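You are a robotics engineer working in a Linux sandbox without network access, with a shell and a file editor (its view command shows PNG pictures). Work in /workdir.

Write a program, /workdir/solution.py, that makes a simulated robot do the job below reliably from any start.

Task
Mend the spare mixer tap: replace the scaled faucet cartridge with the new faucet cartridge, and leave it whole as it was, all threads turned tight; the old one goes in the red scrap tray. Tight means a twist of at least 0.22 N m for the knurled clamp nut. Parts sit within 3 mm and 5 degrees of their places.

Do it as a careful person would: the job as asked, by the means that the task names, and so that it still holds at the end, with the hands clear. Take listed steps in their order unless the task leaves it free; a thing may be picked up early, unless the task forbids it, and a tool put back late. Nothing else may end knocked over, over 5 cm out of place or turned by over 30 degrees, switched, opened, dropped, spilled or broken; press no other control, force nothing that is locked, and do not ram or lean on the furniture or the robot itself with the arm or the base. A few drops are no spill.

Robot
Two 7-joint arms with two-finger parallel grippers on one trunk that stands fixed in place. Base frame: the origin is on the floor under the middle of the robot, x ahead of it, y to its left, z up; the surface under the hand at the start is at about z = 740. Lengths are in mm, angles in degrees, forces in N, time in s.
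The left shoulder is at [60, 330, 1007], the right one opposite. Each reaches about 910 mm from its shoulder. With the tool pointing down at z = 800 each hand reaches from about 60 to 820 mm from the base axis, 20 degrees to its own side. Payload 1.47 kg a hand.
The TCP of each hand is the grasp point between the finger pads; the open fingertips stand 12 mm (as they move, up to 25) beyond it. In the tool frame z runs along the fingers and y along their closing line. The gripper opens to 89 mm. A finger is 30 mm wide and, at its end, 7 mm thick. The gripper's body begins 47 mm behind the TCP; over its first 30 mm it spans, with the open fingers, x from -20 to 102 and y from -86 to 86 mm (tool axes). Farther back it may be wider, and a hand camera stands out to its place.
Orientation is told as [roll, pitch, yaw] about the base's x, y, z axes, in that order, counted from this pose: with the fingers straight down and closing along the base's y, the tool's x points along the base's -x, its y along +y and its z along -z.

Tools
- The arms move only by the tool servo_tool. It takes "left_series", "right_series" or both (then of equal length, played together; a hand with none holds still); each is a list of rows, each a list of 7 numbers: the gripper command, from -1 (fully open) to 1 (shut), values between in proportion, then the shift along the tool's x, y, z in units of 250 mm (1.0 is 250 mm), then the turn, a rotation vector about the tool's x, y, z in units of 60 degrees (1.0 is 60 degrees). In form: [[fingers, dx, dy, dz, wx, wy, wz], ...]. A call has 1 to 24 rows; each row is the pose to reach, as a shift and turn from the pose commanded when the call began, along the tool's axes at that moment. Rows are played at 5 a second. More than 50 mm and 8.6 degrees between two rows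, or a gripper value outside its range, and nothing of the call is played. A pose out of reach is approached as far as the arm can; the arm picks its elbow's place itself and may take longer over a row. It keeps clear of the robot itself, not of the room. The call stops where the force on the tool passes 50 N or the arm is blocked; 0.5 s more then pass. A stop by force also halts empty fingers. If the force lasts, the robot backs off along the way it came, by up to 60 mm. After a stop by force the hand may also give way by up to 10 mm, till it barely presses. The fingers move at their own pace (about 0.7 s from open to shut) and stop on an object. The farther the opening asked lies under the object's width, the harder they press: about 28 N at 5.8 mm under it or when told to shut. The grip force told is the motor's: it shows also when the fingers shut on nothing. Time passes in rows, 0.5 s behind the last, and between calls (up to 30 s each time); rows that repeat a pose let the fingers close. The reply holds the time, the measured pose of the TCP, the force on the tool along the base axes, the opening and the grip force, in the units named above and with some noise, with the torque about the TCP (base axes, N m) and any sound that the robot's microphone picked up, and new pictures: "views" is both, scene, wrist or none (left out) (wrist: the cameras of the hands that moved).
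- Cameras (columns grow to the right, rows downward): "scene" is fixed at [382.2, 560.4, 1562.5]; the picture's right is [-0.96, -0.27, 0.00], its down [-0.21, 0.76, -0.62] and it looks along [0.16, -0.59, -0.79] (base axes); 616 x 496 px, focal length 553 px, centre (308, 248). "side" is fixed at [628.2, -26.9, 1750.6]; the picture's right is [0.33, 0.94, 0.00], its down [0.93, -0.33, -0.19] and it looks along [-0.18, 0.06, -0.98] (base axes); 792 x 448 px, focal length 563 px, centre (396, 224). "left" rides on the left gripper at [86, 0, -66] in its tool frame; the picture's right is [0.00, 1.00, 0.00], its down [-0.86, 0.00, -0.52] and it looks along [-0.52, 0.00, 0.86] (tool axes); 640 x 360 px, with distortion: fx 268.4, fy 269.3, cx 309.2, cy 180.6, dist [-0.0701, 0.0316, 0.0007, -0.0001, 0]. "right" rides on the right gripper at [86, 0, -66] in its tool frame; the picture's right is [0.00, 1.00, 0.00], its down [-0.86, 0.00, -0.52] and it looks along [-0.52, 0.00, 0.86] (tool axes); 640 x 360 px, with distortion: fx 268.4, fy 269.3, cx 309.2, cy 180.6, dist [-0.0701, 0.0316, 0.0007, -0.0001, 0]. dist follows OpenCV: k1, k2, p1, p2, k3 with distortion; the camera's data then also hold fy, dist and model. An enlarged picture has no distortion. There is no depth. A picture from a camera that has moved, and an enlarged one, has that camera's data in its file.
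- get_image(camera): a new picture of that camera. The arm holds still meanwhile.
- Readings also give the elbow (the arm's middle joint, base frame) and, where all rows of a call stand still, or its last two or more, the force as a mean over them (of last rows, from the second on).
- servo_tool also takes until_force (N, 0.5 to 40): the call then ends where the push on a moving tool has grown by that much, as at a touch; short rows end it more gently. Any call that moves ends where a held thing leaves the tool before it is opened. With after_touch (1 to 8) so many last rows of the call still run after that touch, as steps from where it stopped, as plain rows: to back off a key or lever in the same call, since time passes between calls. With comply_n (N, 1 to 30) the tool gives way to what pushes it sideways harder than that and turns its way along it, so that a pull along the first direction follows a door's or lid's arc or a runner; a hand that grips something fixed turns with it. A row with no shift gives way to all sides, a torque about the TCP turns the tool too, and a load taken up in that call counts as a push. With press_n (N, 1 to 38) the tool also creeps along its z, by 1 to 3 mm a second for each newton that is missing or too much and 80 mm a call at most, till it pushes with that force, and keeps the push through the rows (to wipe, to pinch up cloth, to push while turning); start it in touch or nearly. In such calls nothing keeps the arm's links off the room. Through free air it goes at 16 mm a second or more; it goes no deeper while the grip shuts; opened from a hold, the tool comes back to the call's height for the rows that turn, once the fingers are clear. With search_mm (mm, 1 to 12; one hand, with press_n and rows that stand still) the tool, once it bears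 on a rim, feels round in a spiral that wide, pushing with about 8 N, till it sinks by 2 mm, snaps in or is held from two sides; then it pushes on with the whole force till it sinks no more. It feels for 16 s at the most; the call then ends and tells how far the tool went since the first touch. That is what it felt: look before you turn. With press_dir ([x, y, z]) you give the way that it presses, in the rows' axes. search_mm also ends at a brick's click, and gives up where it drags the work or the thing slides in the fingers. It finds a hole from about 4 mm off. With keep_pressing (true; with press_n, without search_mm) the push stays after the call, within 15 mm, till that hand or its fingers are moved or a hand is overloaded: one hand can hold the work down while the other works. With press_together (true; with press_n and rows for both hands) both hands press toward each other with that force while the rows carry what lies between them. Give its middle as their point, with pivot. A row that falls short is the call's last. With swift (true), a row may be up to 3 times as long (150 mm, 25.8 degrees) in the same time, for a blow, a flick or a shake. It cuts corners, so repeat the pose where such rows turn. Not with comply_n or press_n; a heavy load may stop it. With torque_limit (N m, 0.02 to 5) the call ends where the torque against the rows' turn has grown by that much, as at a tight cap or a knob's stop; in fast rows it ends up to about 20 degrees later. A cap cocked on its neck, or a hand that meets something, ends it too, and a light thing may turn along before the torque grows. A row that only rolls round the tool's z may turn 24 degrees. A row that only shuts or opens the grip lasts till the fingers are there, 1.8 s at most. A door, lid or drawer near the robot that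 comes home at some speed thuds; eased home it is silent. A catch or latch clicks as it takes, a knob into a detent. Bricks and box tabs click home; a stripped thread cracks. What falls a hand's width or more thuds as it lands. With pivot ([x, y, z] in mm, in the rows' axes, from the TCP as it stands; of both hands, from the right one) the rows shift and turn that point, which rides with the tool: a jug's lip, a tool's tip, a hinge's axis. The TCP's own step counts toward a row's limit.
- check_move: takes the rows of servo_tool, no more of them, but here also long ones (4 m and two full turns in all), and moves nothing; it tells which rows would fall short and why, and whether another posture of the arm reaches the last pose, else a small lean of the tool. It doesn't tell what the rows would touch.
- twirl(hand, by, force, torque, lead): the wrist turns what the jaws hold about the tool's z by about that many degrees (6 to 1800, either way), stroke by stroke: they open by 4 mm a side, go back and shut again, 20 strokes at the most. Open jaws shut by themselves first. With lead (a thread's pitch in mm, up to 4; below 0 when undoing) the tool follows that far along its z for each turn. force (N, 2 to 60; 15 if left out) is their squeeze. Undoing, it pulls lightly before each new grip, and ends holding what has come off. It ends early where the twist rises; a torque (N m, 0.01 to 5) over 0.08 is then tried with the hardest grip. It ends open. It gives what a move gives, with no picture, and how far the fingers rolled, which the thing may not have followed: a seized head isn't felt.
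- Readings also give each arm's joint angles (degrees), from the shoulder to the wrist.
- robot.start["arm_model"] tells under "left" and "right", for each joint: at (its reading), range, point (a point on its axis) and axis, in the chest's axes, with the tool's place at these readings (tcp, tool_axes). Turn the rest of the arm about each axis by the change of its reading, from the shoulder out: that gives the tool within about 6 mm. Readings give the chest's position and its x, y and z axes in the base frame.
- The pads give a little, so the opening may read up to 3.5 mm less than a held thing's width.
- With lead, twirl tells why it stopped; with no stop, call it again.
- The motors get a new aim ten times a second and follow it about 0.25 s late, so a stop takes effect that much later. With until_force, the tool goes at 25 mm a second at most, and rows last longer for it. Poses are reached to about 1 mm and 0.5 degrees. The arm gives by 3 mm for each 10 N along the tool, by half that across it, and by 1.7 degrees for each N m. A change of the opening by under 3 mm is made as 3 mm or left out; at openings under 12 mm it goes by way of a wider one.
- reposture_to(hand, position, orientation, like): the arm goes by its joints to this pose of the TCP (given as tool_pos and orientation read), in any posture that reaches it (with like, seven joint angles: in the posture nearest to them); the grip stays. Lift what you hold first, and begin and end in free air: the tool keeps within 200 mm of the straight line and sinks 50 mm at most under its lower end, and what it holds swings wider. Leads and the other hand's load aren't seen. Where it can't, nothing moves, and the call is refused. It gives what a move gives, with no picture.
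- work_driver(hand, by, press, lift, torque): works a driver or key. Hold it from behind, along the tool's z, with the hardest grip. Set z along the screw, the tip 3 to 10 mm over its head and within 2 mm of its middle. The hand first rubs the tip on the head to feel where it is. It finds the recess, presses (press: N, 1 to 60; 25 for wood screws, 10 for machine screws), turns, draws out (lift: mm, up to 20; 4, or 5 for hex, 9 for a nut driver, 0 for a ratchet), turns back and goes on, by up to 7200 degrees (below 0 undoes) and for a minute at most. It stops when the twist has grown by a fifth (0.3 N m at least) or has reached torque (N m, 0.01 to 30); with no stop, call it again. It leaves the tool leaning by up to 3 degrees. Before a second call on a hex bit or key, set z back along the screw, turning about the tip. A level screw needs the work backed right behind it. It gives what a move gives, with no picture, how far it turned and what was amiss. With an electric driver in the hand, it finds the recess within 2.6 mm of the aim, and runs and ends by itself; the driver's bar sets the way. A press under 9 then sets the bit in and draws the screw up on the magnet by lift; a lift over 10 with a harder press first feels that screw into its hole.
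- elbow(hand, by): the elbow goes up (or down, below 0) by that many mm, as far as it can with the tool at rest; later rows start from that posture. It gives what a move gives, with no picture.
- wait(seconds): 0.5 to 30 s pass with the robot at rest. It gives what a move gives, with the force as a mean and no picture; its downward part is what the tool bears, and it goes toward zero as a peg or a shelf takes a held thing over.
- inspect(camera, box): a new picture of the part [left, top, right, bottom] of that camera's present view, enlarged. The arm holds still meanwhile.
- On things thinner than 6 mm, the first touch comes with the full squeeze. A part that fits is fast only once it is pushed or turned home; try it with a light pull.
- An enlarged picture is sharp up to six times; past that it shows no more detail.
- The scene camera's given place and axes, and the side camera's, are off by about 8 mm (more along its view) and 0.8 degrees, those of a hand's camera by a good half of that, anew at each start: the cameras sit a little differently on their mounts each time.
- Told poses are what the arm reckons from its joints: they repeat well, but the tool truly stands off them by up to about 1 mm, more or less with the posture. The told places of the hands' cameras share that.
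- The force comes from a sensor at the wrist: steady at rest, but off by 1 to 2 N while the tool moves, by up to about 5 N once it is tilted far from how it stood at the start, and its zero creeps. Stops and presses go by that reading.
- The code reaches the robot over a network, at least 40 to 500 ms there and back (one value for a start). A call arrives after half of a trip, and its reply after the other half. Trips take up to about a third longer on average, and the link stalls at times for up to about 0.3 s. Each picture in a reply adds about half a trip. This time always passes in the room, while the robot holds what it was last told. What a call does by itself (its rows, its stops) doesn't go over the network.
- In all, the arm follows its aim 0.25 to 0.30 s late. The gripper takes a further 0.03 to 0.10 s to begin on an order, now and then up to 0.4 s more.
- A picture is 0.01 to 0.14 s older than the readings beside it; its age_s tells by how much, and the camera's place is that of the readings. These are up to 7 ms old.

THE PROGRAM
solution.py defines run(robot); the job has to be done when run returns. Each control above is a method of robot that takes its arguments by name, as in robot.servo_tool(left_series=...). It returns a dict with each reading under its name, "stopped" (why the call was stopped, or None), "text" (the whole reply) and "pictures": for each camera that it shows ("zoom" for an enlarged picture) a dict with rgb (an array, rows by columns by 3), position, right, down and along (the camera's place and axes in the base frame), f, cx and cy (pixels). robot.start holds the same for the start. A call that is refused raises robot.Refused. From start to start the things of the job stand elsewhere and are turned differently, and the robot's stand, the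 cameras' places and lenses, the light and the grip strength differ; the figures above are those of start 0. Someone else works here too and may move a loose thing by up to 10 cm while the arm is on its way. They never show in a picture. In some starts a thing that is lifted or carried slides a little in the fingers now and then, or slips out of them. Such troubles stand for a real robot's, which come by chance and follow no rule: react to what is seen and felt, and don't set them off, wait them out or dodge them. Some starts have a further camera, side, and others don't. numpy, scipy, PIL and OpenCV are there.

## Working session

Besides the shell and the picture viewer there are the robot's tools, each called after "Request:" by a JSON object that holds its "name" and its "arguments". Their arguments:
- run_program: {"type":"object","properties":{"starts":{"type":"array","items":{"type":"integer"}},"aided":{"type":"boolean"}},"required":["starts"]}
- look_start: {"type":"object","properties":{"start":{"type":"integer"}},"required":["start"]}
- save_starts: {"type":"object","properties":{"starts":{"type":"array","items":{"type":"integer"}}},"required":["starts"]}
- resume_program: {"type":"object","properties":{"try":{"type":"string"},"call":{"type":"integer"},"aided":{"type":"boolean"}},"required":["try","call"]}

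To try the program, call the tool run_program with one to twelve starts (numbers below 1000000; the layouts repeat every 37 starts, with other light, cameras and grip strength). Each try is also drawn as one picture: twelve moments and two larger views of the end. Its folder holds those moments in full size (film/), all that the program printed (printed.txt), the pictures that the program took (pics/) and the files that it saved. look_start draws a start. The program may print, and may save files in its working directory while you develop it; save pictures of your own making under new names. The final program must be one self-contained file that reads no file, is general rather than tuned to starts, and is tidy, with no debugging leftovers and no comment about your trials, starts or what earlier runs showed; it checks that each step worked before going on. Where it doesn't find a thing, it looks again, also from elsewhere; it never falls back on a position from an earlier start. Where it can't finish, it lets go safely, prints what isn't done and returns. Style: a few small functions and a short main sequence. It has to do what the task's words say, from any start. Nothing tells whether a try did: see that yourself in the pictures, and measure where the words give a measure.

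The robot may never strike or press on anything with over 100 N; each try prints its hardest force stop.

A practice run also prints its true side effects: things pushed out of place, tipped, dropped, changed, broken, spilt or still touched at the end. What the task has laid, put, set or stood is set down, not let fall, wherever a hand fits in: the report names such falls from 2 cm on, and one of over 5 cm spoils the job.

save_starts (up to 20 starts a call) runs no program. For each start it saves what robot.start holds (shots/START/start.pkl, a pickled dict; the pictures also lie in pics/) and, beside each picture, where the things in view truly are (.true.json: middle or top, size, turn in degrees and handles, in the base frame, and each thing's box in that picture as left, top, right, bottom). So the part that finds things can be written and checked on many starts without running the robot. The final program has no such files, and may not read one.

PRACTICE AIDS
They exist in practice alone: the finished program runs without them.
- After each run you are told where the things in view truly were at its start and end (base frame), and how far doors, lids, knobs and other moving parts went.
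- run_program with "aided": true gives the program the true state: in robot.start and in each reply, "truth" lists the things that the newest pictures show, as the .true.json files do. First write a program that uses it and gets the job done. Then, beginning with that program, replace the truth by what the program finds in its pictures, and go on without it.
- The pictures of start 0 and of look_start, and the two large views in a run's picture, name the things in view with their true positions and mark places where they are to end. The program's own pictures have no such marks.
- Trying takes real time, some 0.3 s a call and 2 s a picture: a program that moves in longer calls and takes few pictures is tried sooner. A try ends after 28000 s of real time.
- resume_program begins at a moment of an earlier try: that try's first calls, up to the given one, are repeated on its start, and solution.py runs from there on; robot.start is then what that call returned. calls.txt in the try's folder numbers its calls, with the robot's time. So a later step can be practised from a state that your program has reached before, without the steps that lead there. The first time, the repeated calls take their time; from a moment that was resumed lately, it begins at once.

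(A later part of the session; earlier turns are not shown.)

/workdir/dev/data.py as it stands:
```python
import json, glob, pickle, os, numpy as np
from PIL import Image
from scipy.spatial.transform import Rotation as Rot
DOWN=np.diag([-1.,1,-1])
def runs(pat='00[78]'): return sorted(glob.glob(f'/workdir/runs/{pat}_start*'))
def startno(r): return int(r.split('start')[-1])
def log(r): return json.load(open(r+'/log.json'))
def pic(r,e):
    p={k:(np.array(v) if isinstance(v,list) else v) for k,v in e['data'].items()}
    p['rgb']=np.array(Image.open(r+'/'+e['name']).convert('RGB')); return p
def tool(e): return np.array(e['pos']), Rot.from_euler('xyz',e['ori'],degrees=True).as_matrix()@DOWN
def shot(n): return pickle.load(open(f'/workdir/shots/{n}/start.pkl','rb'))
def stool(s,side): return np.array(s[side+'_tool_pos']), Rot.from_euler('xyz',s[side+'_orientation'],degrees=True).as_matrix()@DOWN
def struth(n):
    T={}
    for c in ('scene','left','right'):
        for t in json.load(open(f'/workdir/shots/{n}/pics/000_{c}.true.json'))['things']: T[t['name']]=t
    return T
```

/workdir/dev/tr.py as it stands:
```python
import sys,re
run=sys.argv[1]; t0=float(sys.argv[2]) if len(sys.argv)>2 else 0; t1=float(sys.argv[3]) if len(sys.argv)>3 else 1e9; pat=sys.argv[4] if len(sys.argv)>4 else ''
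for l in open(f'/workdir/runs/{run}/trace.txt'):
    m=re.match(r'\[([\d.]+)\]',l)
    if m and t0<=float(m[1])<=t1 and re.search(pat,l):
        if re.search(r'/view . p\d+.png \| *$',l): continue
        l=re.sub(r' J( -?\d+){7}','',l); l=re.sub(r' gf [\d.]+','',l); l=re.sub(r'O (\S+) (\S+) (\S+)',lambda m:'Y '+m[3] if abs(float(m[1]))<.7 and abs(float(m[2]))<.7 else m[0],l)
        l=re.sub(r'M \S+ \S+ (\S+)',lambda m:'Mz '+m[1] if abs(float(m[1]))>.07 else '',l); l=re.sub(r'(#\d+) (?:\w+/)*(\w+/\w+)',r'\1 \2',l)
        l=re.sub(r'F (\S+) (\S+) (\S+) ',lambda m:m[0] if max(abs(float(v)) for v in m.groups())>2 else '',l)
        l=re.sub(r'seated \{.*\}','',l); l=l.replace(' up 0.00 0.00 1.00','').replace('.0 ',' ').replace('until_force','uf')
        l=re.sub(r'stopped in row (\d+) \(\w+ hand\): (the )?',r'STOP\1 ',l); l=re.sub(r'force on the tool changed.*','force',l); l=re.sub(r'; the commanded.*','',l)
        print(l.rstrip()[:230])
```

```bash
cd /workdir; for r in runs/01[1-7]_*; do grep -H -A0 "left the tool" $r/trace.txt 2>/dev/null | cut -c1-210; done | grep -v "01[2356]_" | head -40; echo; for r in runs/014_* runs/017_*; do echo $r $(grep PRINT $r/trace.txt | cut -d' ' -f3- | tr '\n' ';' | cut -c1-250); done
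```

```text
runs/011_start1/trace.txt:[407.8] #218 fit/press_home/back_off r 2  P 558.7 -169.9 919.1 O 0.2 0.0 0.8 F -0.4 -0.2 0.4 M 0.02 -0.08 0.00 gap 24.8 gf 0.1 J 26 13 -9 109 3 58 -165 |  lever:449.0 -412.0 757.0 y-13
runs/011_start13/trace.txt:[458.7] #244 fit/press_home/back_off r 2  P 708.8 -121.4 913.2 O 0.1 0.1 -0.3 F 0.1 -0.3 -0.2 M 0.05 0.02 0.00 gap 24.0 gf 0.0 J 18 49 0 54 -0 77 -162 |  tap:674.0 -120.0 807.0 y-90 t
runs/011_start15/trace.txt:[309.3] #169 fetch/hand_over/rise/move r 7  P 379.6 120.0 970.2 O 0.2 0.1 11.0 F 0.3 -0.5 0.3 M 0.08 0.06 -0.01 gap 3.9 gf 3.3 J 46 16 10 97 -3 68 -134 |  old:463.0 152.0 764.0 y-93 t
runs/011_start16/trace.txt:[71.7] #39 lay_aside/put_down/travel/move r 12  P 541.0 -437.6 971.2 O -0.2 0.2 -42.5 F 0.4 0.4 0.1 M -0.06 0.04 0.00 gap 0.0 gf 20.0 J -9 5 -4 111 0 65 -150 |  dome:544.0 -420.0 764.
--
runs/011_start16/trace.txt:[414.4] #235 fit/press_home/back_off r 2  P 608.5 -119.6 917.4 O 0.4 0.0 -0.9 F 0.5 0.4 -0.2 M -0.05 0.07 -0.01 gap 24.1 gf 0.0 J 21 25 -1 92 1 63 -159 |  stopped in row 2 (right hand
runs/011_start19/trace.txt:[238.2] #130 rise/move l 3  P 657.1 29.3 970.7 O 0.1 0.2 90.6 F 0.7 0.2 0.2 M -0.04 0.10 0.00 gap 21.2 gf 3.5 J 34 46 -15 51 11 84 -67 |  dome:671.0 31.0 885.0 y-92 t37 stopped in row
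runs/011_start3/trace.txt:[275.9] #144 set_on/travel/rise/move r 6  P 541.4 -391.6 947.3 O 0.0 0.3 179.7 F 0.0 0.0 -0.1 M 0.00 0.00 0.00 gap 0.0 gf 21.5 J 16 4 -24 116 2 60 -9 |  new:542.0 -394.0 784.0 y0 t0 st
runs/011_start7/trace.txt:[626.8] #336 fit/press_home/back_off r 2  P 608.0 -119.5 917.3 O 0.1 -0.1 0.3 F -0.5 -0.3 0.4 M 0.04 -0.07 0.00 gap 24.5 gf 0.2 J 17 25 4 92 -2 63 -158 |  stopped in row 2 (right hand)
--
--
--
--
--
--
--
--
--
runs/014_start20/trace.txt:[36.5] #18 lay_aside/put_down/travel/move r 5  P 492.6 -395.9 848.9 O 0.2 -20.3 -37.1 F 0.0 0.0 0.0 M -0.01 0.00 0.00 gap 0.0 gf 21.0 J 1 -3 -9 148 -31 20 -123 |  stopped in row 5 (ri
--
runs/014_start20/trace.txt:[452.3] #238 fit/press_home/back_off r 2  P 557.9 -70.1 916.5 O 0.0 -0.2 0.0 F 0.4 0.5 -0.5 M -0.09 0.06 0.00 gap 24.1 gf 0.2 J 23 20 5 100 -2 60 -151 |  stopped in row 2 (right hand)
runs/014_start21/trace.txt:[516.1] #243 fit/press_home/back_off r 2  P 707.4 -118.9 914.2 O 0.0 0.0 0.9 F 0.5 -0.2 0.7 M 0.03 0.05 -0.01 gap 22.0 gf 0.1 J 14 49 8 55 -6 77 -160 |  stopped in row 2 (right hand):
runs/014_start22/trace.txt:[471.4] #225 fit/press_home/back_off r 2  P 557.5 -21.8 916.7 O 0.2 -0.2 -0.5 F 0.7 -0.4 0.5 M 0.03 0.08 0.03 gap 23.9 gf 0.0 J 21 25 13 93 -6 62 -144 |  stopped in row 2 (right hand)
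runs/014_start24/trace.txt:[486.3] #239 fit/press_home/back_off r 2  P 607.8 -71.5 917.0 O 0.0 0.1 -0.1 F -0.6 -0.3 0.4 M 0.04 -0.08 -0.01 gap 23.7 gf 0.1 J 23 29 2 86 -1 65 -154 |  stopped in row 2 (right hand
runs/014_start28/trace.txt:[319.2] #180 set_on/travel/rise/move r 8  P 546.6 59.6 953.5 O -0.3 -0.1 -81.2 F 0.4 0.2 0.2 M -0.03 0.05 0.00 gap 17.6 gf 2.9 J 34 32 6 76 -3 73 -58 |  heard: thud stopped in row 6 (
--
runs/014_start28/trace.txt:[346.9] #198 set_on/travel/rise/move r 8  P 532.0 60.7 958.9 O 0.2 -0.1 -75.1 F 0.1 0.2 -0.3 M -0.03 0.01 0.00 gap 0.0 gf 21.9 J 38 29 3 80 -2 72 -64 |  stopped in row 7 (right hand):
--
runs/014_start28/trace.txt:[531.5] #298 set_on/travel/rise/move r 7  P 606.7 -455.2 921.8 O 0.1 -5.4 -41.7 F 0.0 0.1 0.3 M 0.00 0.00 0.01 gap 0.0 gf 15.2 J -1 17 -13 105 1 54 -152 |  stopped in row 5 (right han
runs/014_start30/trace.txt:[183.7] #99 scrap/take_off/feel r 10 until_force=25 P 707.8 -120.5 937.6 O -0.1 -0.1 -89.8 F -0.2 -0.6 0.1 M 0.10 -0.02 0.00 gap 0.0 gf 22.2 J 17 49 1 50 -1 81 -72 |  stopped in row 8
--
runs/014_start30/trace.txt:[301.2] #178 fit/set_on/travel/move r 7  P 696.1 -151.8 969.7 O -0.3 0.0 -92.7 F -0.3 -0.6 -0.4 M 0.09 -0.04 0.00 gap 0.0 gf 22.0 J 14 42 3 56 -2 82 -71 |  heard: thud stopped in row 
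--
runs/014_start30/trace.txt:[358.5] #212 fit/fetch/hand_over/unfold r 0  P 510.5 4.0 1050.2 O -0.2 0.1 6.5 F 0.2 -0.2 -0.1 M 0.05 0.02 -0.01 gap 0.0 gf 22.2 J 34 17 4 82 -1 82 -149 |  heard: thud stopped (right 
runs/014_start31/trace.txt:[219.9] #121 locate/look/travel/stroke l 6  P 551.1 100.4 969.9 O -0.1 -0.2 4.9 F 0.6 -0.1 -0.3 M -0.01 0.11 0.01 gap 0.0 gf 22.6 J 30 14 -6 100 1 67 -151 |  heard: thud stopped in ro
--
--
--
--
--

runs/014_start20 remove lever: the fingers are empty;The tap is mended.;
runs/014_start21 The tap is mended.;
runs/014_start22 The tap is mended.;
runs/014_start23 The tap is mended.;
runs/014_start24 The tap is mended.;
runs/014_start25 fit dome: it is not where it was;The tap is mended.;
runs/014_start26 The tap is mended.;
runs/014_start27 The tap is mended.;
runs/014_start28 fit nut: the fingers are empty;fit nut: the fingers are empty;fit lever: the fingers are empty;The tap is mended.;
runs/014_start29 The tap is mended.;
runs/014_start30 scrap old: the fingers are empty;fit new: the fingers are empty;fit new: the fingers are empty;
runs/014_start31 scrap old: the fingers are empty;fit nut: it is not where it was;fit nut: it is not down on its seat;The tap is mended.;
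runs/017_start119 remove lever: the fingers are empty;fit lever: it had to be pushed clear;fit lever: it had to be pushed clear;fit lever: it had to be pushed clear;fit lever: cannot see the lever;fit lever: it is not on the tap;fit lever: cannot see the lever;fit lev
runs/017_start158 The tap is mended.;
runs/017_start196 The tap is mended.;
runs/017_start234 fit dome: it is not where it was;The tap is mended.;
runs/017_start273 The tap is mended.;
runs/017_start312 fit dome: it is not where it was;The tap is mended.;
runs/017_start351 The tap is mended.;
runs/017_start389 The tap is mended.;
runs/017_start420 remove dome: the fingers are empty;The tap is mended.;
runs/017_start450 fit new: the fingers are empty;The tap is mended.;
runs/017_start504 fit nut: the fingers are empty;fit nut: the fingers are empty;The tap is mended.;
runs/017_start76 The tap is mended.;
```

```bash
cd /workdir; python dev/tr.py 014_start30 295 2000 | cut -c1-190 | tail -70; ls runs/014_start30 | tail -5
```

```text
[509.3] #286 feel_top/jaws r 1  P 707.4 -119.7 969.8 Y -11.9  gap 0 |
[510.8] #287 travel/move r 4  P 707.4 -119.3 969.8 Y 0.4  gap 0 |
[514.1] #288 feel_top/feel r 13 uf=4 P 707.5 -119.7 928.3 Y 0.4  gap 0 |  STOP13 force
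[514.1]   > feel_top new -0.2  axis 707.4 -119.7 748 yaw -179.8
[515.3] #289 rise/move r 3  P 707 -119.7 970.1 Y 0.4  gap 0 |
[517.7] #290 travel/move r 9  P 709.2 -370.5 969.4 Y -33.4  gap 0 |
[517.7]   > spot nut True p42 708.9 -370.3 748 yaw -123.4 s0.71
[519.4] #292 open_for/jaws r 1  P 709.3 -370.5 969.3 Y -33.7  gap 73.2 |
[521.2] #293 travel/move r 6  P 708 -370.7 818.2 Y -33.7  gap 73.2 |
[521.2]   > verify nut p43 710.1 -369.8 748 yaw -123.4
[522.5] #295 pick_up/move r 2  P 710.5 -369.9 817.4 Y -33.1  gap 73.2 |
[525.5] #296 pick_up/feel r 12 uf=5 P 709.7 -369.8 772.7 Y -33.1  gap 73.2 |
[525.5]   > verify nut p44 709.6 -369.1 748 yaw -123.4
[527.5] #298 shut/jaws r 1  P 709.7 -369.9 772.8 Y -33.1  gap 48.8 |
[528.7] #299 open_for/jaws r 1  P 709.7 -369.9 772.8 Y -33.1  gap 73.2 |
[530.1] #300 grip/stroke r 4  P 709.7 -369.7 773.1 Y -123.5  gap 73.2 |
[531.9] #301 shut/jaws r 1  P 709.9 -369.7 773.2 Y -123  gap 48.8 |
[534.1] #302 rise/move r 8  P 710 -369.4 970.5 Y -123  gap 48.8 |
[535.5] #303 travel/stroke r 4  P 710.4 -370 970.5 Y -33.8  gap 48.8 |
[537.9] #304 travel/move r 9  P 705.4 -119 970.5 Y -11.8  gap 48.8 |
[539.0] #305 travel/move r 2  P 708 -120.1 969.8 Y -11.8  gap 48.8 |
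[543.9] #306 set_on/feel r 24 uf=4 P 707 -120.1 885.4 Y -11.8  gap 48.8 |  STOP22 force
[545.0] #307 open_for/jaws r 1  P 707 -119.9 885.8 Y -11.8  gap 73.2 |
[546.4] #308 travel/move r 4  P 707.1 -119.8 969.6 Y -12.2  gap 73.2 |
[546.4]   > spot tap True p45 705.4 -120 748 yaw -179.8 s0.96
[547.8] #310 feel_top/jaws r 1  P 707.2 -119.8 969.8 Y -12.2  gap 34 |
[549.2] #311 travel/move r 4  P 708.1 -119.4 970.5 Y 0.2  gap 34 |
[553.9] #312 feel_top/feel r 21 uf=4 P 707.5 -119.9 900.5 Y 0.2  gap 34 |  STOP21 force
[553.9]   > feel_top nut 4.7  axis 707.4 -119.7 748 yaw -179.8
[554.9] #313 screw_on/back_off r 2  P 707.3 -120 904.8 Y 0.2  gap 34 |
[556.1] #314 open_for/jaws r 1  P 707.3 -120 904.6 Y 0.2  gap 73.2 |
[557.7] #315 screw_on/feel r 5 uf=5 P 706.9 -119.2 884 Y 0.2  gap 73.2 |
[558.5] #316 regrip/stroke r 1  P 707 -119.6 884.5 Y -12.2  gap 73.2 |
[560.3] #317 shut/jaws r 1  P 706.9 -119.7 884.5 Y -11.8 F -3.4 -1.9 1  gap 48.8 |
[561.3] #318 regrip/shut r 2  P 706.9 -119.7 884.5 Y -11.8  gap 48.8 |
[564.9] #319 screw_on/stroke r 13 press_n=4 P 707.3 -120.8 883 Y 47.9 F -1.4 -2.2 3.2  gap 48.8 |
[566.0] #320 open_for/jaws r 1  P 707.1 -120 881.2 Y 47.9  gap 73.2 |
[569.3] #321 regrip/stroke r 13  P 707.4 -119.7 880.8 Y -11.7  gap 73.2 |
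[570.3] #322 regrip/move r 2  P 707.4 -120.1 883.3 Y -11.9  gap 73.2 |
[572.1] #323 shut/jaws r 1  P 707.7 -120.1 883.5 Y -11.9  gap 48.8 |
[575.3] #324 screw_on/stroke r 13 torque_limit=0.5 P 707.6 -120.4 882.2 Y 47.8 F -1.5 0.1 2.7  gap 48.8 |
[576.4] #325 open_for/jaws r 1  P 707.5 -119.6 881.8 Y 47.8  gap 73.2 |
[579.7] #326 regrip/stroke r 13  P 707.3 -119.7 881.9 Y -12  gap 73.2 |
[581.5] #327 shut/jaws r 1  P 707.3 -120 881.9 Y -11.8  gap 48.8 |
[584.7] #328 screw_on/stroke r 13 torque_limit=0.5 P 707.5 -120.5 880.7 Y 47.9 F 1.7 -2.5 0.3  gap 48.4 |
[585.9] #329 open_for/jaws r 1  P 707.2 -119.7 880.7 Y 47.9  gap 73.2 |
[589.2] #330 regrip/stroke r 13  P 707.3 -119.8 880.5 Y -11.7  gap 73.2 |
[590.9] #331 shut/jaws r 1  P 707.4 -120.1 880.5 Y -11.9  gap 48.4 |
[596.5] #332 screw_on/stroke r 24 torque_limit=0.15 P 708.1 -120.1 879.8 Y -162.1 F 4.1 0.2 0.5  gap 48.4 |
[598.5] #333 screw_on/stroke r 24 torque_limit=0.15 P 707.6 -120.3 879.7 Y 161.2  gap 48 |  STOP8 torque grew by the amount asked
[599.9] #334 screw_on/tighten r 4  P 707.6 -120.3 879.6 Y 159.5 Mz 0.41 gap 48 |
[600.9] #335 open_for/jaws r 1  P 707.6 -120.2 879.6 Y 158.9  gap 72.4 |
[602.3] #336 rise/move r 4  P 707.5 -120.1 970.1 Y 158.9  gap 72.4 |
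[604.9] #337 travel/stroke r 9  P 708.3 -120.6 970.5 Y -12  gap 72.4 |
[604.9]   > spot tap True p46 704.8 -120.1 748 yaw -179.8 s0.95
[606.2] #339 feel_top/jaws r 1  P 708.2 -120.6 970.3 Y -12.1  gap 33.6 |
[607.6] #340 travel/move r 4  P 706.9 -119.2 969.8 Y 0.3  gap 33.6 |
[612.4] #341 feel_top/feel r 21 uf=4 P 707.4 -120.2 896 Y 0.2  gap 33.6 |  STOP21 force
[612.4]   > feel_top nut 0.2  axis 707.4 -119.7 748 yaw -179.8
[613.8] #342 rise/move r 4  P 707.1 -120.7 969.9 Y 0.2  gap 33.6 |
[616.4] #343 travel/move r 10  P 550 -329.9 971.5 Y -29.7  gap 33.6 |
[616.4]   > spot dome True p47 549.5 -330.2 748 yaw -120.1 s0.77
[617.9] #345 open_for/jaws r 1  P 550.2 -329.6 971.5 Y -30.1  gap 79.6 |
[619.7] #346 travel/move r 6  P 548.8 -330.8 817.4 Y -30.1  gap 79.6 |
[619.7]   > verify dome p48 551.9 -330.1 748 yaw -120.1
[620.9] #348 pick_up/move r 2  P 552 -329.7 817.7 Y -30.1  gap 79.6 |
[623.9] #349 pick_up/feel r 12 uf=5 P 551.7 -330.4 771.8 Y -30.1  gap 79.6 |
[623.9]   > verify dome p49 551.6 -329.1 748 yaw -120.1
[625.2] #351 pick_up/move r 2  P 552.5 -328.7 773.2 Y -30.1  gap 79.6 |
[626.2] #352 pick_up/move r 2  P 551.3 -329.4 772.3 Y -30.1  gap 79.6 |
p049.png
pics
printed.txt
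solution.py
trace.txt
```

```bash
cd /workdir; cat dev/sim.py; cat dev/all.py
```

```text
"""Crude kinematic world with drawn pictures, to catch logic errors before a slow run."""
import sys, time; sys.path.insert(0,'/workdir'); sys.path.insert(0,'/workdir/dev')
from u import *
import final
COL=dict(plate=(140,135,128),mat=(110,130,150),wood=(190,135,105),any=(140,135,128),red=(190,40,40),wall=(120,118,112),metal=(160,155,148),hole=(100,118,138),brass=(200,150,40),khaki=(150,130,95),blue=(50,80,160),white=(190,190,195),stack=(140,135,128),dark=(20,20,20))
class Sim:
    show=False
    class Refused(Exception): pass
    def __init__(s,n,troubles=()):
        st=shot(n); T=struth(n); d=np.array(T['faucet dome']['centre'][:2]); c=T['new faucet cartridge']
        s.P={'mat':level(d-[60,0],MAT,0),'tap':level(d,MAT,180),'tray':level(d+[10,290],MAT,0),'new':level(c['centre'],MAT,c['yaw']+90)}
        for k in('old','nut','dome','lever'): s.P[k]=s.seat(k)
        s.H={k:hpose(stool(st,k)) for k in('left','right')}; s.gap={'left':89,'right':89}; s.held={'left':None,'right':None}
        s.pic=st['pictures']; s.t=0; s.turned=1100; s.j2={'left':-20,'right':-20}; s.text=''; s.calls=0; s.pics=0; s.troubles=list(troubles); s.fz=0; s.mz=0
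        s.start=s.reply(); s.start['pictures']={k:s.render(k) for k in s.H}
    def seat(s,k): return s.P['tap'].then(level((0,0),PARTS[k].seat,180*(k in('old','new'))))
    def reply(s,stopped=None):
        r=dict(time=s.t,stopped=stopped,text=s.text); s.text=''
        for k,h in s.H.items():
            y,p,ro=Rotation.from_matrix(h.axes).as_euler('ZYX',degrees=True)
            r.update({k+'_tool_pos':list(h.at.round(1)),k+'_orientation':[-ro,-p,wrap(y-180)],k+'_force':[0,0,s.fz],k+'_moment':[0,0,s.mz],k+'_finger_gap':s.gap[k],k+'_gripper_force':0,k+'_joint angles':[0,s.j2[k],0,0,0,0,0]})
        return r
    def render(s,k):
        p=dict(s.pic[k]); h=s.H[k]; A=h.axes@FL
        p.update(position=h.place([86,0,66]),right=A@[0,1,0],down=A@[-.857,0,-.515],along=A@[-.515,0,.857],dist=[0]*5,rgb=np.full((360,640,3),(200,190,180),np.uint8))
        v=View(p); im=p['rgb']; things=[]
        for n,q in s.P.items():
            pcs=pieces_of(n,q)
            if n=='tap': pcs=pcs[:4]
            if n=='new':
                pcs=pcs+[('white',q.place(LUG))] if q.axes[:,0]@(v.origin-q.at)>20 else pcs
            if n=='lever' and q.upright>.8: pcs=pcs+[('red',q.place(rings((1.5,26))))]
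            things.append((-1e4 if n=='mat' else -5e3 if n in('tray','tap') else q.at[2],pcs))
        g=s.gap[k]/2; tip=-fingertip(s.gap[k])
        things.append((1e4,[('dark',h.place(np.vstack([box((-15,15),(a*g,a*(g+7)),(tip,tip+14)),box((-15,15),(a*g,a*(g+20)),[25])]))) for a in(1,-1)]))
        for _,pcs in sorted(things,key=lambda t:t[0]):
            for c,q in pcs:
                if c=='mat':
                    for x in range(-160,160,40):
                        for y in range(-390,390,60):
                            w=s.P['mat'].place(box((x,x+40),(y,y+60),[0]))
                            if ((w-v.origin)@p['along']).min()>10: im[v.mask(w)]=COL[c]
                elif ((q-v.origin)@p['along']).min()>10: im[v.mask(q)]=COL[c]
        return p
    def get_image(s,camera):
        s.t+=.7; s.pics+=1; return dict(text='taken',stopped=None,pictures={camera:s.render(camera)})
    def reposture_to(s,hand,position,orientation,like=None):
        s.H[hand]=Pose(np.array(position),turn(orientation[2]+180,-orientation[1],-orientation[0])); s.j2[hand]=20; s.t+=3; s.show and print('  swing',hand,np.round(position),np.round(orientation),__import__('ik').ik(hand,s.H[hand],np.array(like),(.03,)*7)[:2]); s.carry(hand); return s.reply()
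    def carry(s,k):
        if s.held[k]: n,g=s.held[k]; s.P[n]=s.H[k].then(g)
    def ontap(s,n): return apart(s.P[n].at,s.P['tap'].at)<8 and s.P[n].at[2]<990
    def depth(s,k):
        h=s.H[k]
        if s.held[k]:
            n=s.held[k][0]; p=s.P[n]
            if s.ontap(n):
                z=s.seat(n).at[2]+((1100-s.turned)/240 if n=='nut' else 0)
                if n in('new','lever') and abs(wrap(p.yaw-s.seat(n).yaw))>6: z+=14
                return z-p.at[2]
            return MAT+4*(apart(p.at,s.P['tray'].at)<50)-p.place(points_of(n))[:,2].min()
        tops=[s.P[n].at[2]+PARTS[n].height for n in PARTS if s.ontap(n) and apart(h.at,s.P[n].at)<10 and (s.gap[k]<PARTS[n].width-3)]
        tops+=[s.P[n].at[2]+PARTS[n].height for n in('nut','dome') if s.gap[k]<5 and s.P[n].upright>.8 and apart(h.at,s.P[n].at)<10]
        return max(tops+[MAT])-(h.at[2]-fingertip(s.gap[k]))
    def servo_tool(s,left_series=None,right_series=None,**kw):
        s.calls+=1; stopped=None; s.fz=0
        for k,rows in(('left',left_series),('right',right_series)):
            if rows is None: continue
            assert 1<=len(rows)<=24,len(rows); json.dumps([rows,kw])
            a=np.array([[0]*7]+rows); d=np.diff(a,axis=0); assert np.abs(a[:,0]).max()<=1
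            assert np.linalg.norm(d[:,1:4],axis=1).max()*250<=50,d
            assert np.linalg.norm(d[:,4:],axis=1).max()*60<=(24 if np.abs(d[:,4:6]).max()==0 else 8.6),np.linalg.norm(d[:,4:],axis=1)*60
            want=(1-rows[-1][0])*44.5; h0=s.H[k]
            if s.held[k] and want>5: s.held[k]=None
            if not s.held[k]:
                old=s.gap[k]; s.gap[k]=want
                def W(n):
                    g=h0.seen_from(s.P[n])
                    if g.upright>.8: return PARTS[n].width if norm(g.at-PARTS[n].grip*UP)<9 else -1
                    G,w=grasps(n,s.P[n])
                    if s.P[n].upright<.8 and min(norm(q.at-g.at) for q in G)<7: return w
                    return -1
                near=[n for n in PARTS if old>W(n)>want]
                if near:
                    n=near[0]; g=s.P[n].seen_from(h0); s.gap[k]=W(n)
                    if s.ontap(n): h0=s.H[k]=h0.moved(h0.axes[:,1]*g.at[1])
                    s.held[k]=n,g._replace(at=g.at*[1,s.P[n].upright<.8 or h0.upright<.8,1]); s.carry(k)
            done=0
            for row in rows:
                s.t+=.2; prev=s.H[k]; row=np.array(row)
                s.H[k]=h0.then(Pose(row[1:4]*[250,-250,-250],Rotation.from_rotvec(row[4:]*[60,-60,-60],degrees=True).as_matrix())); s.carry(k)
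                sh=np.array([60,330*(1 if k=='left' else -1)]); w=s.H[k].place(247*UP)
                if np.hypot(apart(w,sh)-76,w[2]-1007)>650: print('OUT OF REACH',k,s.H[k].at)
                if s.H[k].upright>.5 and abs(wrap(s.H[k].yaw-np.degrees(np.arctan2(*(s.H[k].at[:2]-sh)[::-1]))))>173: print('WRIST',k,s.H[k].at,s.H[k].yaw)
                if s.held[k] and s.held[k][0]=='nut' and s.ontap('nut') and prev.at[2]-25<861:
                    s.turned=max(0,s.turned-wrap(s.H[k].yaw-prev.yaw)); s.mz=max(0,s.turned-1080)*.03
                    if s.turned>0:
                        dz=s.seat('nut').at[2]+(1100-s.turned)/240-s.P['nut'].at[2]; s.fz=dz*3; s.H[k]=s.H[k].moved(dz*UP); s.carry(k)
                        if 'until_force' in kw and dz<-2: stopped='force changed'; break
                    if s.mz>kw.get('torque_limit',9): stopped='torque grew'; break
                if not s.held[k] and s.gap[k]<1 and apart(s.H[k].at,prev.at)>1 and abs(s.H[k].at[2]-prev.at[2])<.5:
                    tip=s.H[k].place(-24.5*UP); d=s.H[k].at-prev.at
                    for n in PARTS:
                        q=s.P[n].place(points_of(n))
                        if q[:,2].max()>tip[2] and tip[2]<800 and cv2.pointPolygonTest(cv2.convexHull(q[:,:2].astype(np.float32)),tuple(tip[:2]),True)>-9: s.P[n]=s.P[n].moved(d)
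                dp=s.depth(k)
                if dp>0:
                    s.H[k]=s.H[k].moved(dp*UP); s.carry(k)
                    if 'until_force' in kw and s.H[k].at[2]<h0.at[2]: stopped='force changed'; break
                    if dp>2: print('HIT',k,s.H[k].at,dp)
                for tr in s.troubles:
                    if tr[0]=='slip' and s.held[k] and s.held[k][0]==tr[1] and s.t>tr[2] and s.H[k].at[2]>860 and apart(s.H[k].at,s.P['tap'].at)>175:
                        s.P[tr[1]]=resting(tr[1],s.H[k].at[:2]+[10,25],MAT,turn(tr[4] if len(tr)>4 else 140,*RESTS[tr[1]][tr[3]])); s.held[k]=None; s.gap[k]=0; s.troubles.remove(tr); stopped='the held thing left the tool'; print('SLIP',tr)
                    elif tr[0]=='move' and s.t>tr[2] and apart(s.H[k].at,s.P[tr[1]].at)<20 and s.H[k].at[2]<tr[3] and not s.held[k]:
                        s.P[tr[1]]=s.P[tr[1]].moved(np.array(tr[4],float)); s.troubles.remove(tr); print('MOVE',tr)
                if stopped: break
            if 'search_mm' in kw: stopped='held from two sides'
            if kw.get('press_n',0)>20: s.text='heard: snap'
            s.t+=.8
        return s.reply(stopped)
def main(n,troubles=()):
    r=Sim(n,troubles); t=time.time(); P=final.persist
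    def persist(bench,step,name):
        P(bench,step,name)
        if VERBOSE: print(f'{r.t:.0f}s cpu {time.time()-t:.0f}',step.__name__,name,(r.P[name].at-r.P['tap'].at).round(0),bench.eye.side)
    final.persist=persist; final.run(r); final.persist=P
    print(n,'t',round(r.t),'cpu',round(time.time()-t),'calls',r.calls,'pics',r.pics,'turned',round(r.turned),[(k,(r.P[k].at-r.seat(k).at).round(1).tolist(),round(wrap(r.P[k].yaw-r.seat(k).yaw))) for k in('new','lever')],'old',(r.P['old'].at-r.P['tray'].at).round())
VERBOSE=True
if __name__=='__main__':
    Sim.show=len(sys.argv)>3; main(int(sys.argv[1]),eval(sys.argv[2]) if len(sys.argv)>2 else ())
import sim; sim.VERBOSE=False
for n in range(20): sim.main(n)
```

```bash
cd /workdir; for r in runs/01[2356]_*; do [ -f $r/trace.txt ] && echo $(basename $r) $(grep PRINT $r/trace.txt | grep -v PLAN | cut -d' ' -f3- | grep -v ": staged" | sed 's/it had to be pushed clear/PUSH/; s/the fingers/f/; s/DROPPED/D/' | tr '\n' ';' | cut -c1-330); done; cat dev/drops.py
```

```text
012_start11 EXPERIMENT new rise 1;D;RECOVERED new;EXPERIMENT lever across .9;D;RECOVERED lever;EXPERIMENT dome across .6;D;RECOVERED dome;EXPERIMENT nut across .7;D;RECOVERED nut;EXPERIMENT old across .9;D;RECOVERED old;
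012_start12 EXPERIMENT lever (183, 0);EXPERIMENT FAILED lever f are empty;EXPERIMENT dome (180, 0);SPOILT dome;RIGHTED dome;
012_start14 EXPERIMENT lever None;remove lever: f are empty;EXPERIMENT dome (90, 0);SPOILT dome;_right dome: f are empty;_right dome: it is not where it was;RIGHTED dome;EXPERIMENT nut (180, 0);SPOILT nut;_right nut: f are empty;_right nut: f are empty;
012_start15 EXPERIMENT lever None;EXPERIMENT dome None;remove dome: f are empty;EXPERIMENT nut (90, 0);EXPERIMENT FAILED nut cannot see the nut;EXPERIMENT old (90, 0);EXPERIMENT FAILED old the place is not as it looked;
012_start19 EXPERIMENT new (90, 0);SPOILT new;_right new: f are empty;RIGHTED new;EXPERIMENT lever (0, 90);SPOILT lever;RIGHTED lever;
012_start2 EXPERIMENT lever rise .5;D;remove lever: cannot see the lever;remove lever: the place is not as it looked;remove lever: the place is not as it looked;remove lever: the place is not as it looked;remove lever: the place is not as it looked;EXPERIMENT FAILED lever six tries;the right hand could not withdraw: the place is not as it
012_start4 EXPERIMENT lever across .15;D;remove lever: cannot see the lever;remove lever: it is not on the tap;remove lever: cannot see the lever;remove lever: it is not on the tap;remove lever: cannot see the lever;EXPERIMENT FAILED lever six tries;EXPERIMENT dome across .2;D;remove dome: cannot see the dome;remove dome: it is not on the
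012_start5 EXPERIMENT lever across .3;remove lever: f are empty;_right lever: f are empty;_right lever: f are empty;_right lever: f are empty;_right lever: f are empty;_right lever: f are empty;RECOVERED lever;EXPERIMENT dome rise 1;D;remove dome: cannot see the dome;RECOVERED dome;EXPERIMENT nut rise 1;D;remove nut: cannot see the nut;REC
012_start6 EXPERIMENT new rise .4;D;RECOVERED new;EXPERIMENT lever across .45;D;_right lever: there is no room for the hand;_right lever: there is no room for the hand;_right lever: there is no room for the hand;_right lever: there is no room for the hand;_right lever: there is no room for the hand;_right lever: there is no room for the ha
012_start7 fit lever: f are empty;The tap is mended.;
012_start8 EXPERIMENT lever rise 1;D;remove lever: cannot see the lever;remove lever: the place is not as it looked;remove lever: the place is not as it looked;remove lever: the place is not as it looked;remove lever: the place is not as it looked;EXPERIMENT FAILED lever six tries;the right hand could not withdraw: the place is not as it l
012_start9 EXPERIMENT lever across .6;D;_right lever: there is no room for the hand;_right lever: there is no room for the hand;_right lever: there is no room for the hand;_right lever: there is no room for the hand;_right lever: there is no room for the hand;_right lever: there is no room for the hand;EXPERIMENT FAILED lever six tries;EXP
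013_start0 D lever off across .9;The tap is mended.;
013_start1 D lever off across .7;fit lever: there was no room to take it;fit lever: there was no room to take it;fit lever: there was no room to take it;fit lever: there was no room to take it;fit lever: there was no room to take it;fit lever: there was no room to take it;fit lever: there was no room to take it;fit lever: there was no room
013_start13 D lever off across .8;D nut on across .6;fit nut: there was no room to take it;fit nut: there was no room to take it;fit lever: there was no room to take it;fit lever: there was no room to take it;fit lever: it is not where it was;
013_start15 SHOVED lever;D dome on across 1;fit dome: cannot see the dome;fit lever: there was no room to take it;fit lever: there was no room to take it;fit lever: there was no room to take it;fit lever: there was no room to take it;fit lever: there was no room to take it;fit lever: there was no room to take it;fit lever: there was no room
013_start17 D nut off across .3;D lever on across .8;fit lever: it is not where it was;fit lever: it is not where it was;fit lever: it is not where it was;fit lever: it is not where it was;fit lever: it is not where it was;fit lever: it is not where it was;fit lever: it is not where it was;fit lever: it is not where it was;fit lever: it is
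013_start2 D lever off rise .5;D nut on across .95;fit nut: there was no room to take it;fit nut: there was no room to take it;fit nut: there was no room to take it;fit nut: it is not down on its seat;fit nut: it is not down on its seat;fit nut: f are empty;fit nut: cannot see the nut;
013_start3 D old off across .5;scrap old: there was no room to take it;D lever on across .3;fit lever: f are empty;The tap is mended.;
013_start4 D dome off across .5;remove nut: f are empty;remove nut: it is not on the tap;remove nut: cannot see the nut;remove nut: it is not on the tap;remove nut: cannot see the nut;remove nut: it is not on the tap;remove nut: cannot see the nut;remove nut: it is not on the tap;remove nut: cannot see the nut;remove nut: it is not on the
013_start5 D old off across .6;The tap is mended.;
013_start6 D lever off across .45;remove lever: cannot see the lever;remove lever: it is not on the tap;remove lever: cannot see the lever;remove lever: it is not on the tap;remove lever: cannot see the lever;remove lever: it is not on the tap;remove lever: cannot see the lever;remove lever: it is not on the tap;remove lever: cannot see th
013_start7 remove lever: f are empty;remove lever: cannot see the lever;remove lever: it is not on the tap;remove lever: cannot see the lever;remove lever: it is not on the tap;remove lever: cannot see the lever;remove lever: it is not on the tap;remove lever: cannot see the lever;remove lever: it is not on the tap;remove lever: cannot see
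013_start9 D lever off across .6;D dome off across .35;fit new: cannot see the new;fit new: cannot see the new;fit new: it is not on the tap;fit new: cannot see the new;fit new: it is not on the tap;fit new: cannot see the new;fit new: it is not on the tap;fit new: cannot see the new;fit new: it is not on the tap;fit new: cannot see the ne
015_start0 D lever off across .3;remove lever: cannot see the lever;remove lever: it is not on the tap;D nut on across .9;fit nut: PUSH;fit nut: the grip is not right;The tap is mended.;
015_start1 D lever off across .4;remove nut: f are empty;fit lever: f met something;fit lever: f met something;fit lever: PUSH;fit lever: PUSH;The tap is mended.;
015_start13 D old off across .1;scrap old: cannot see the old;scrap old: it is not on the tap;scrap old: cannot see the old;scrap old: it is not on the tap;scrap old: cannot see the old;scrap old: it is not on the tap;scrap old: cannot see the old;scrap old: it is not on the tap;scrap old: cannot see the old;scrap old: it is not on the tap;
015_start15 SHOVED lever;D nut on across .75;fit lever: PUSH;The tap is mended.;
015_start17 D nut off across .3;D lever on across .8;fit lever: cannot see the lever;fit lever: it is not on the tap;fit lever: PUSH;The tap is mended.;
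015_start2 D lever off rise .5;remove lever: cannot see the lever;D nut on across .8;fit nut: cannot see the nut;fit nut: it is not on the tap;fit nut: PUSH;fit nut: PUSH;fit nut: it is not where it was;fit nut: it is not where it was;fit nut: it is not where it was;fit nut: it is not where it was;fit nut: the grip is not right;fit nut: PU
015_start3 D dome off across .15;remove dome: cannot see the dome;remove dome: it is not on the tap;scrap old: f are empty;fit dome: there is no room to take it;fit dome: there is no room to take it;fit dome: there is no room to take it;fit dome: there is no room to take it;fit dome: there is no room to take it;fit dome: there is no room t
015_start4 remove lever: f are empty;D nut off across .15;remove nut: cannot see the nut;remove nut: it is not on the tap;D lever on across .9;The tap is mended.;
015_start5 D old off across .2;scrap old: cannot see the old;scrap old: it is not on the tap;scrap old: cannot see the old;scrap old: it is not on the tap;scrap old: cannot see the old;scrap old: it is not on the tap;scrap old: cannot see the old;scrap old: it is not on the tap;scrap old: cannot see the old;scrap old: it is not on the tap;
015_start6 D lever off across .45;D nut off across .5;fit lever: it is not where it was;fit lever: it is not where it was;fit lever: it is not where it was;fit lever: it is not where it was;fit lever: it is not where it was;fit lever: it is not where it was;fit lever: it is not where it was;fit lever: it is not where it was;fit lever: it i
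015_start7 D lever off across .2;remove lever: cannot see the lever;remove lever: it is not on the tap;remove lever: cannot see the lever;remove lever: it is not on the tap;remove lever: cannot see the lever;remove lever: it is not on the tap;scrap old: f are empty;fit lever: there is no room to take it;fit lever: there is no room to take
015_start9 D dome off across .25;D lever on across .6;The tap is mended.;
016_start0 D nut off lift .5;D lever on across .8;fit lever: cannot see the lever;fit lever: it is not on the tap;fit lever: there is no room to take it;fit lever: there is no room to take it;fit lever: there is no room to take it;fit lever: there is no room to take it;fit lever: there is no room to take it;fit lever: there is no room to t
016_start1 D nut off lift .3;D nut off lift .9;fit new: f are empty;The tap is mended.;
016_start13 D old off across .25;scrap old: cannot see the old;scrap old: it is not on the tap;scrap old: PUSH;scrap old: PUSH;scrap old: PUSH;scrap old: PUSH;fit nut: it is not where it was;D dome on across .7;The tap is mended.;
016_start15 remove dome: f are empty;D nut off across .2;fit lever: it is not where it was;fit lever: it is not where it was;D lever on across .85;fit lever: PUSH;The tap is mended.;
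016_start17 D nut off lift .7;D old off lift .5;D dome on across .9;fit dome: cannot see the dome;fit dome: the grip is not right;The tap is mended.;
016_start2 D lever off rise .5;D nut on across .8;fit nut: PUSH;fit nut: PUSH;fit nut: PUSH;fit nut: PUSH;fit nut: PUSH;fit nut: PUSH;fit nut: PUSH;fit nut: PUSH;fit nut: PUSH;fit dome: f are empty;fit dome: it is not where it was;fit lever: PUSH;fit lever: PUSH;fit lever: PUSH;
016_start3 remove lever: f are empty;remove dome: f are empty;D dome off across .15;fit nut: it is not where it was;D lever on across .75;fit lever: PUSH;fit lever: PUSH;The tap is mended.;
016_start4 D nut off lift 1;D nut on across 1;fit nut: cannot see the nut;The tap is mended.;
016_start5 remove nut: f are empty;D old off across .2;scrap old: cannot see the old;scrap old: it is not on the tap;scrap old: cannot see the old;scrap old: it is not on the tap;scrap old: cannot see the old;scrap old: it is not on the tap;scrap old: cannot see the old;scrap old: it is not on the tap;scrap old: cannot see the old;scrap ol
016_start6 D lever off across .45;D nut off across .5;The tap is mended.;
016_start7 D lever off across .3;D nut off lift .6;fit nut: it is not where it was;The tap is mended.;
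016_start9 D dome off across .2;D nut off lift .15;fit dome: PUSH;fit dome: it is not where it was;The tap is mended.;
import sys,re,glob
sys.path.insert(0,'/workdir/dev')
from data import *
for run in sys.argv[1:]:
  for f in sorted(glob.glob(f'/workdir/runs/{run}_start*/trace.txt')):
    n=int(f.split('/')[-2].split('start')[1]); L=open(f).read().split('\n')
    tap=np.array(struth(n%37)['faucet dome']['centre'][:2])
    for i,l in enumerate(L):
        if 'PRINT DROPPED' in l:
            name=(l.split()+['x'])[3]
            prev=[k for k in L[:i] if re.search(r' P \S+ \S+ \S+ O',k)]
            P=np.array([float(v) for v in re.search(r' P (\S+) (\S+) (\S+)',prev[-1]).groups()])-[*tap,748]
            seen=[]
            for k in L[i-2:i+12]:
                m=re.search(rf' {name}:(\S+) (\S+) (\S+) y(\S+) t(\S+)',k)
                if m: seen.append(f"({float(m[1])-tap[0]:.0f},{float(m[2])-tap[1]:.0f},{float(m[3])-748:.0f} y{m[4]} t{m[5]})")
            print(f.split('/')[-2],l,P.round(),*seen[-2:])
```

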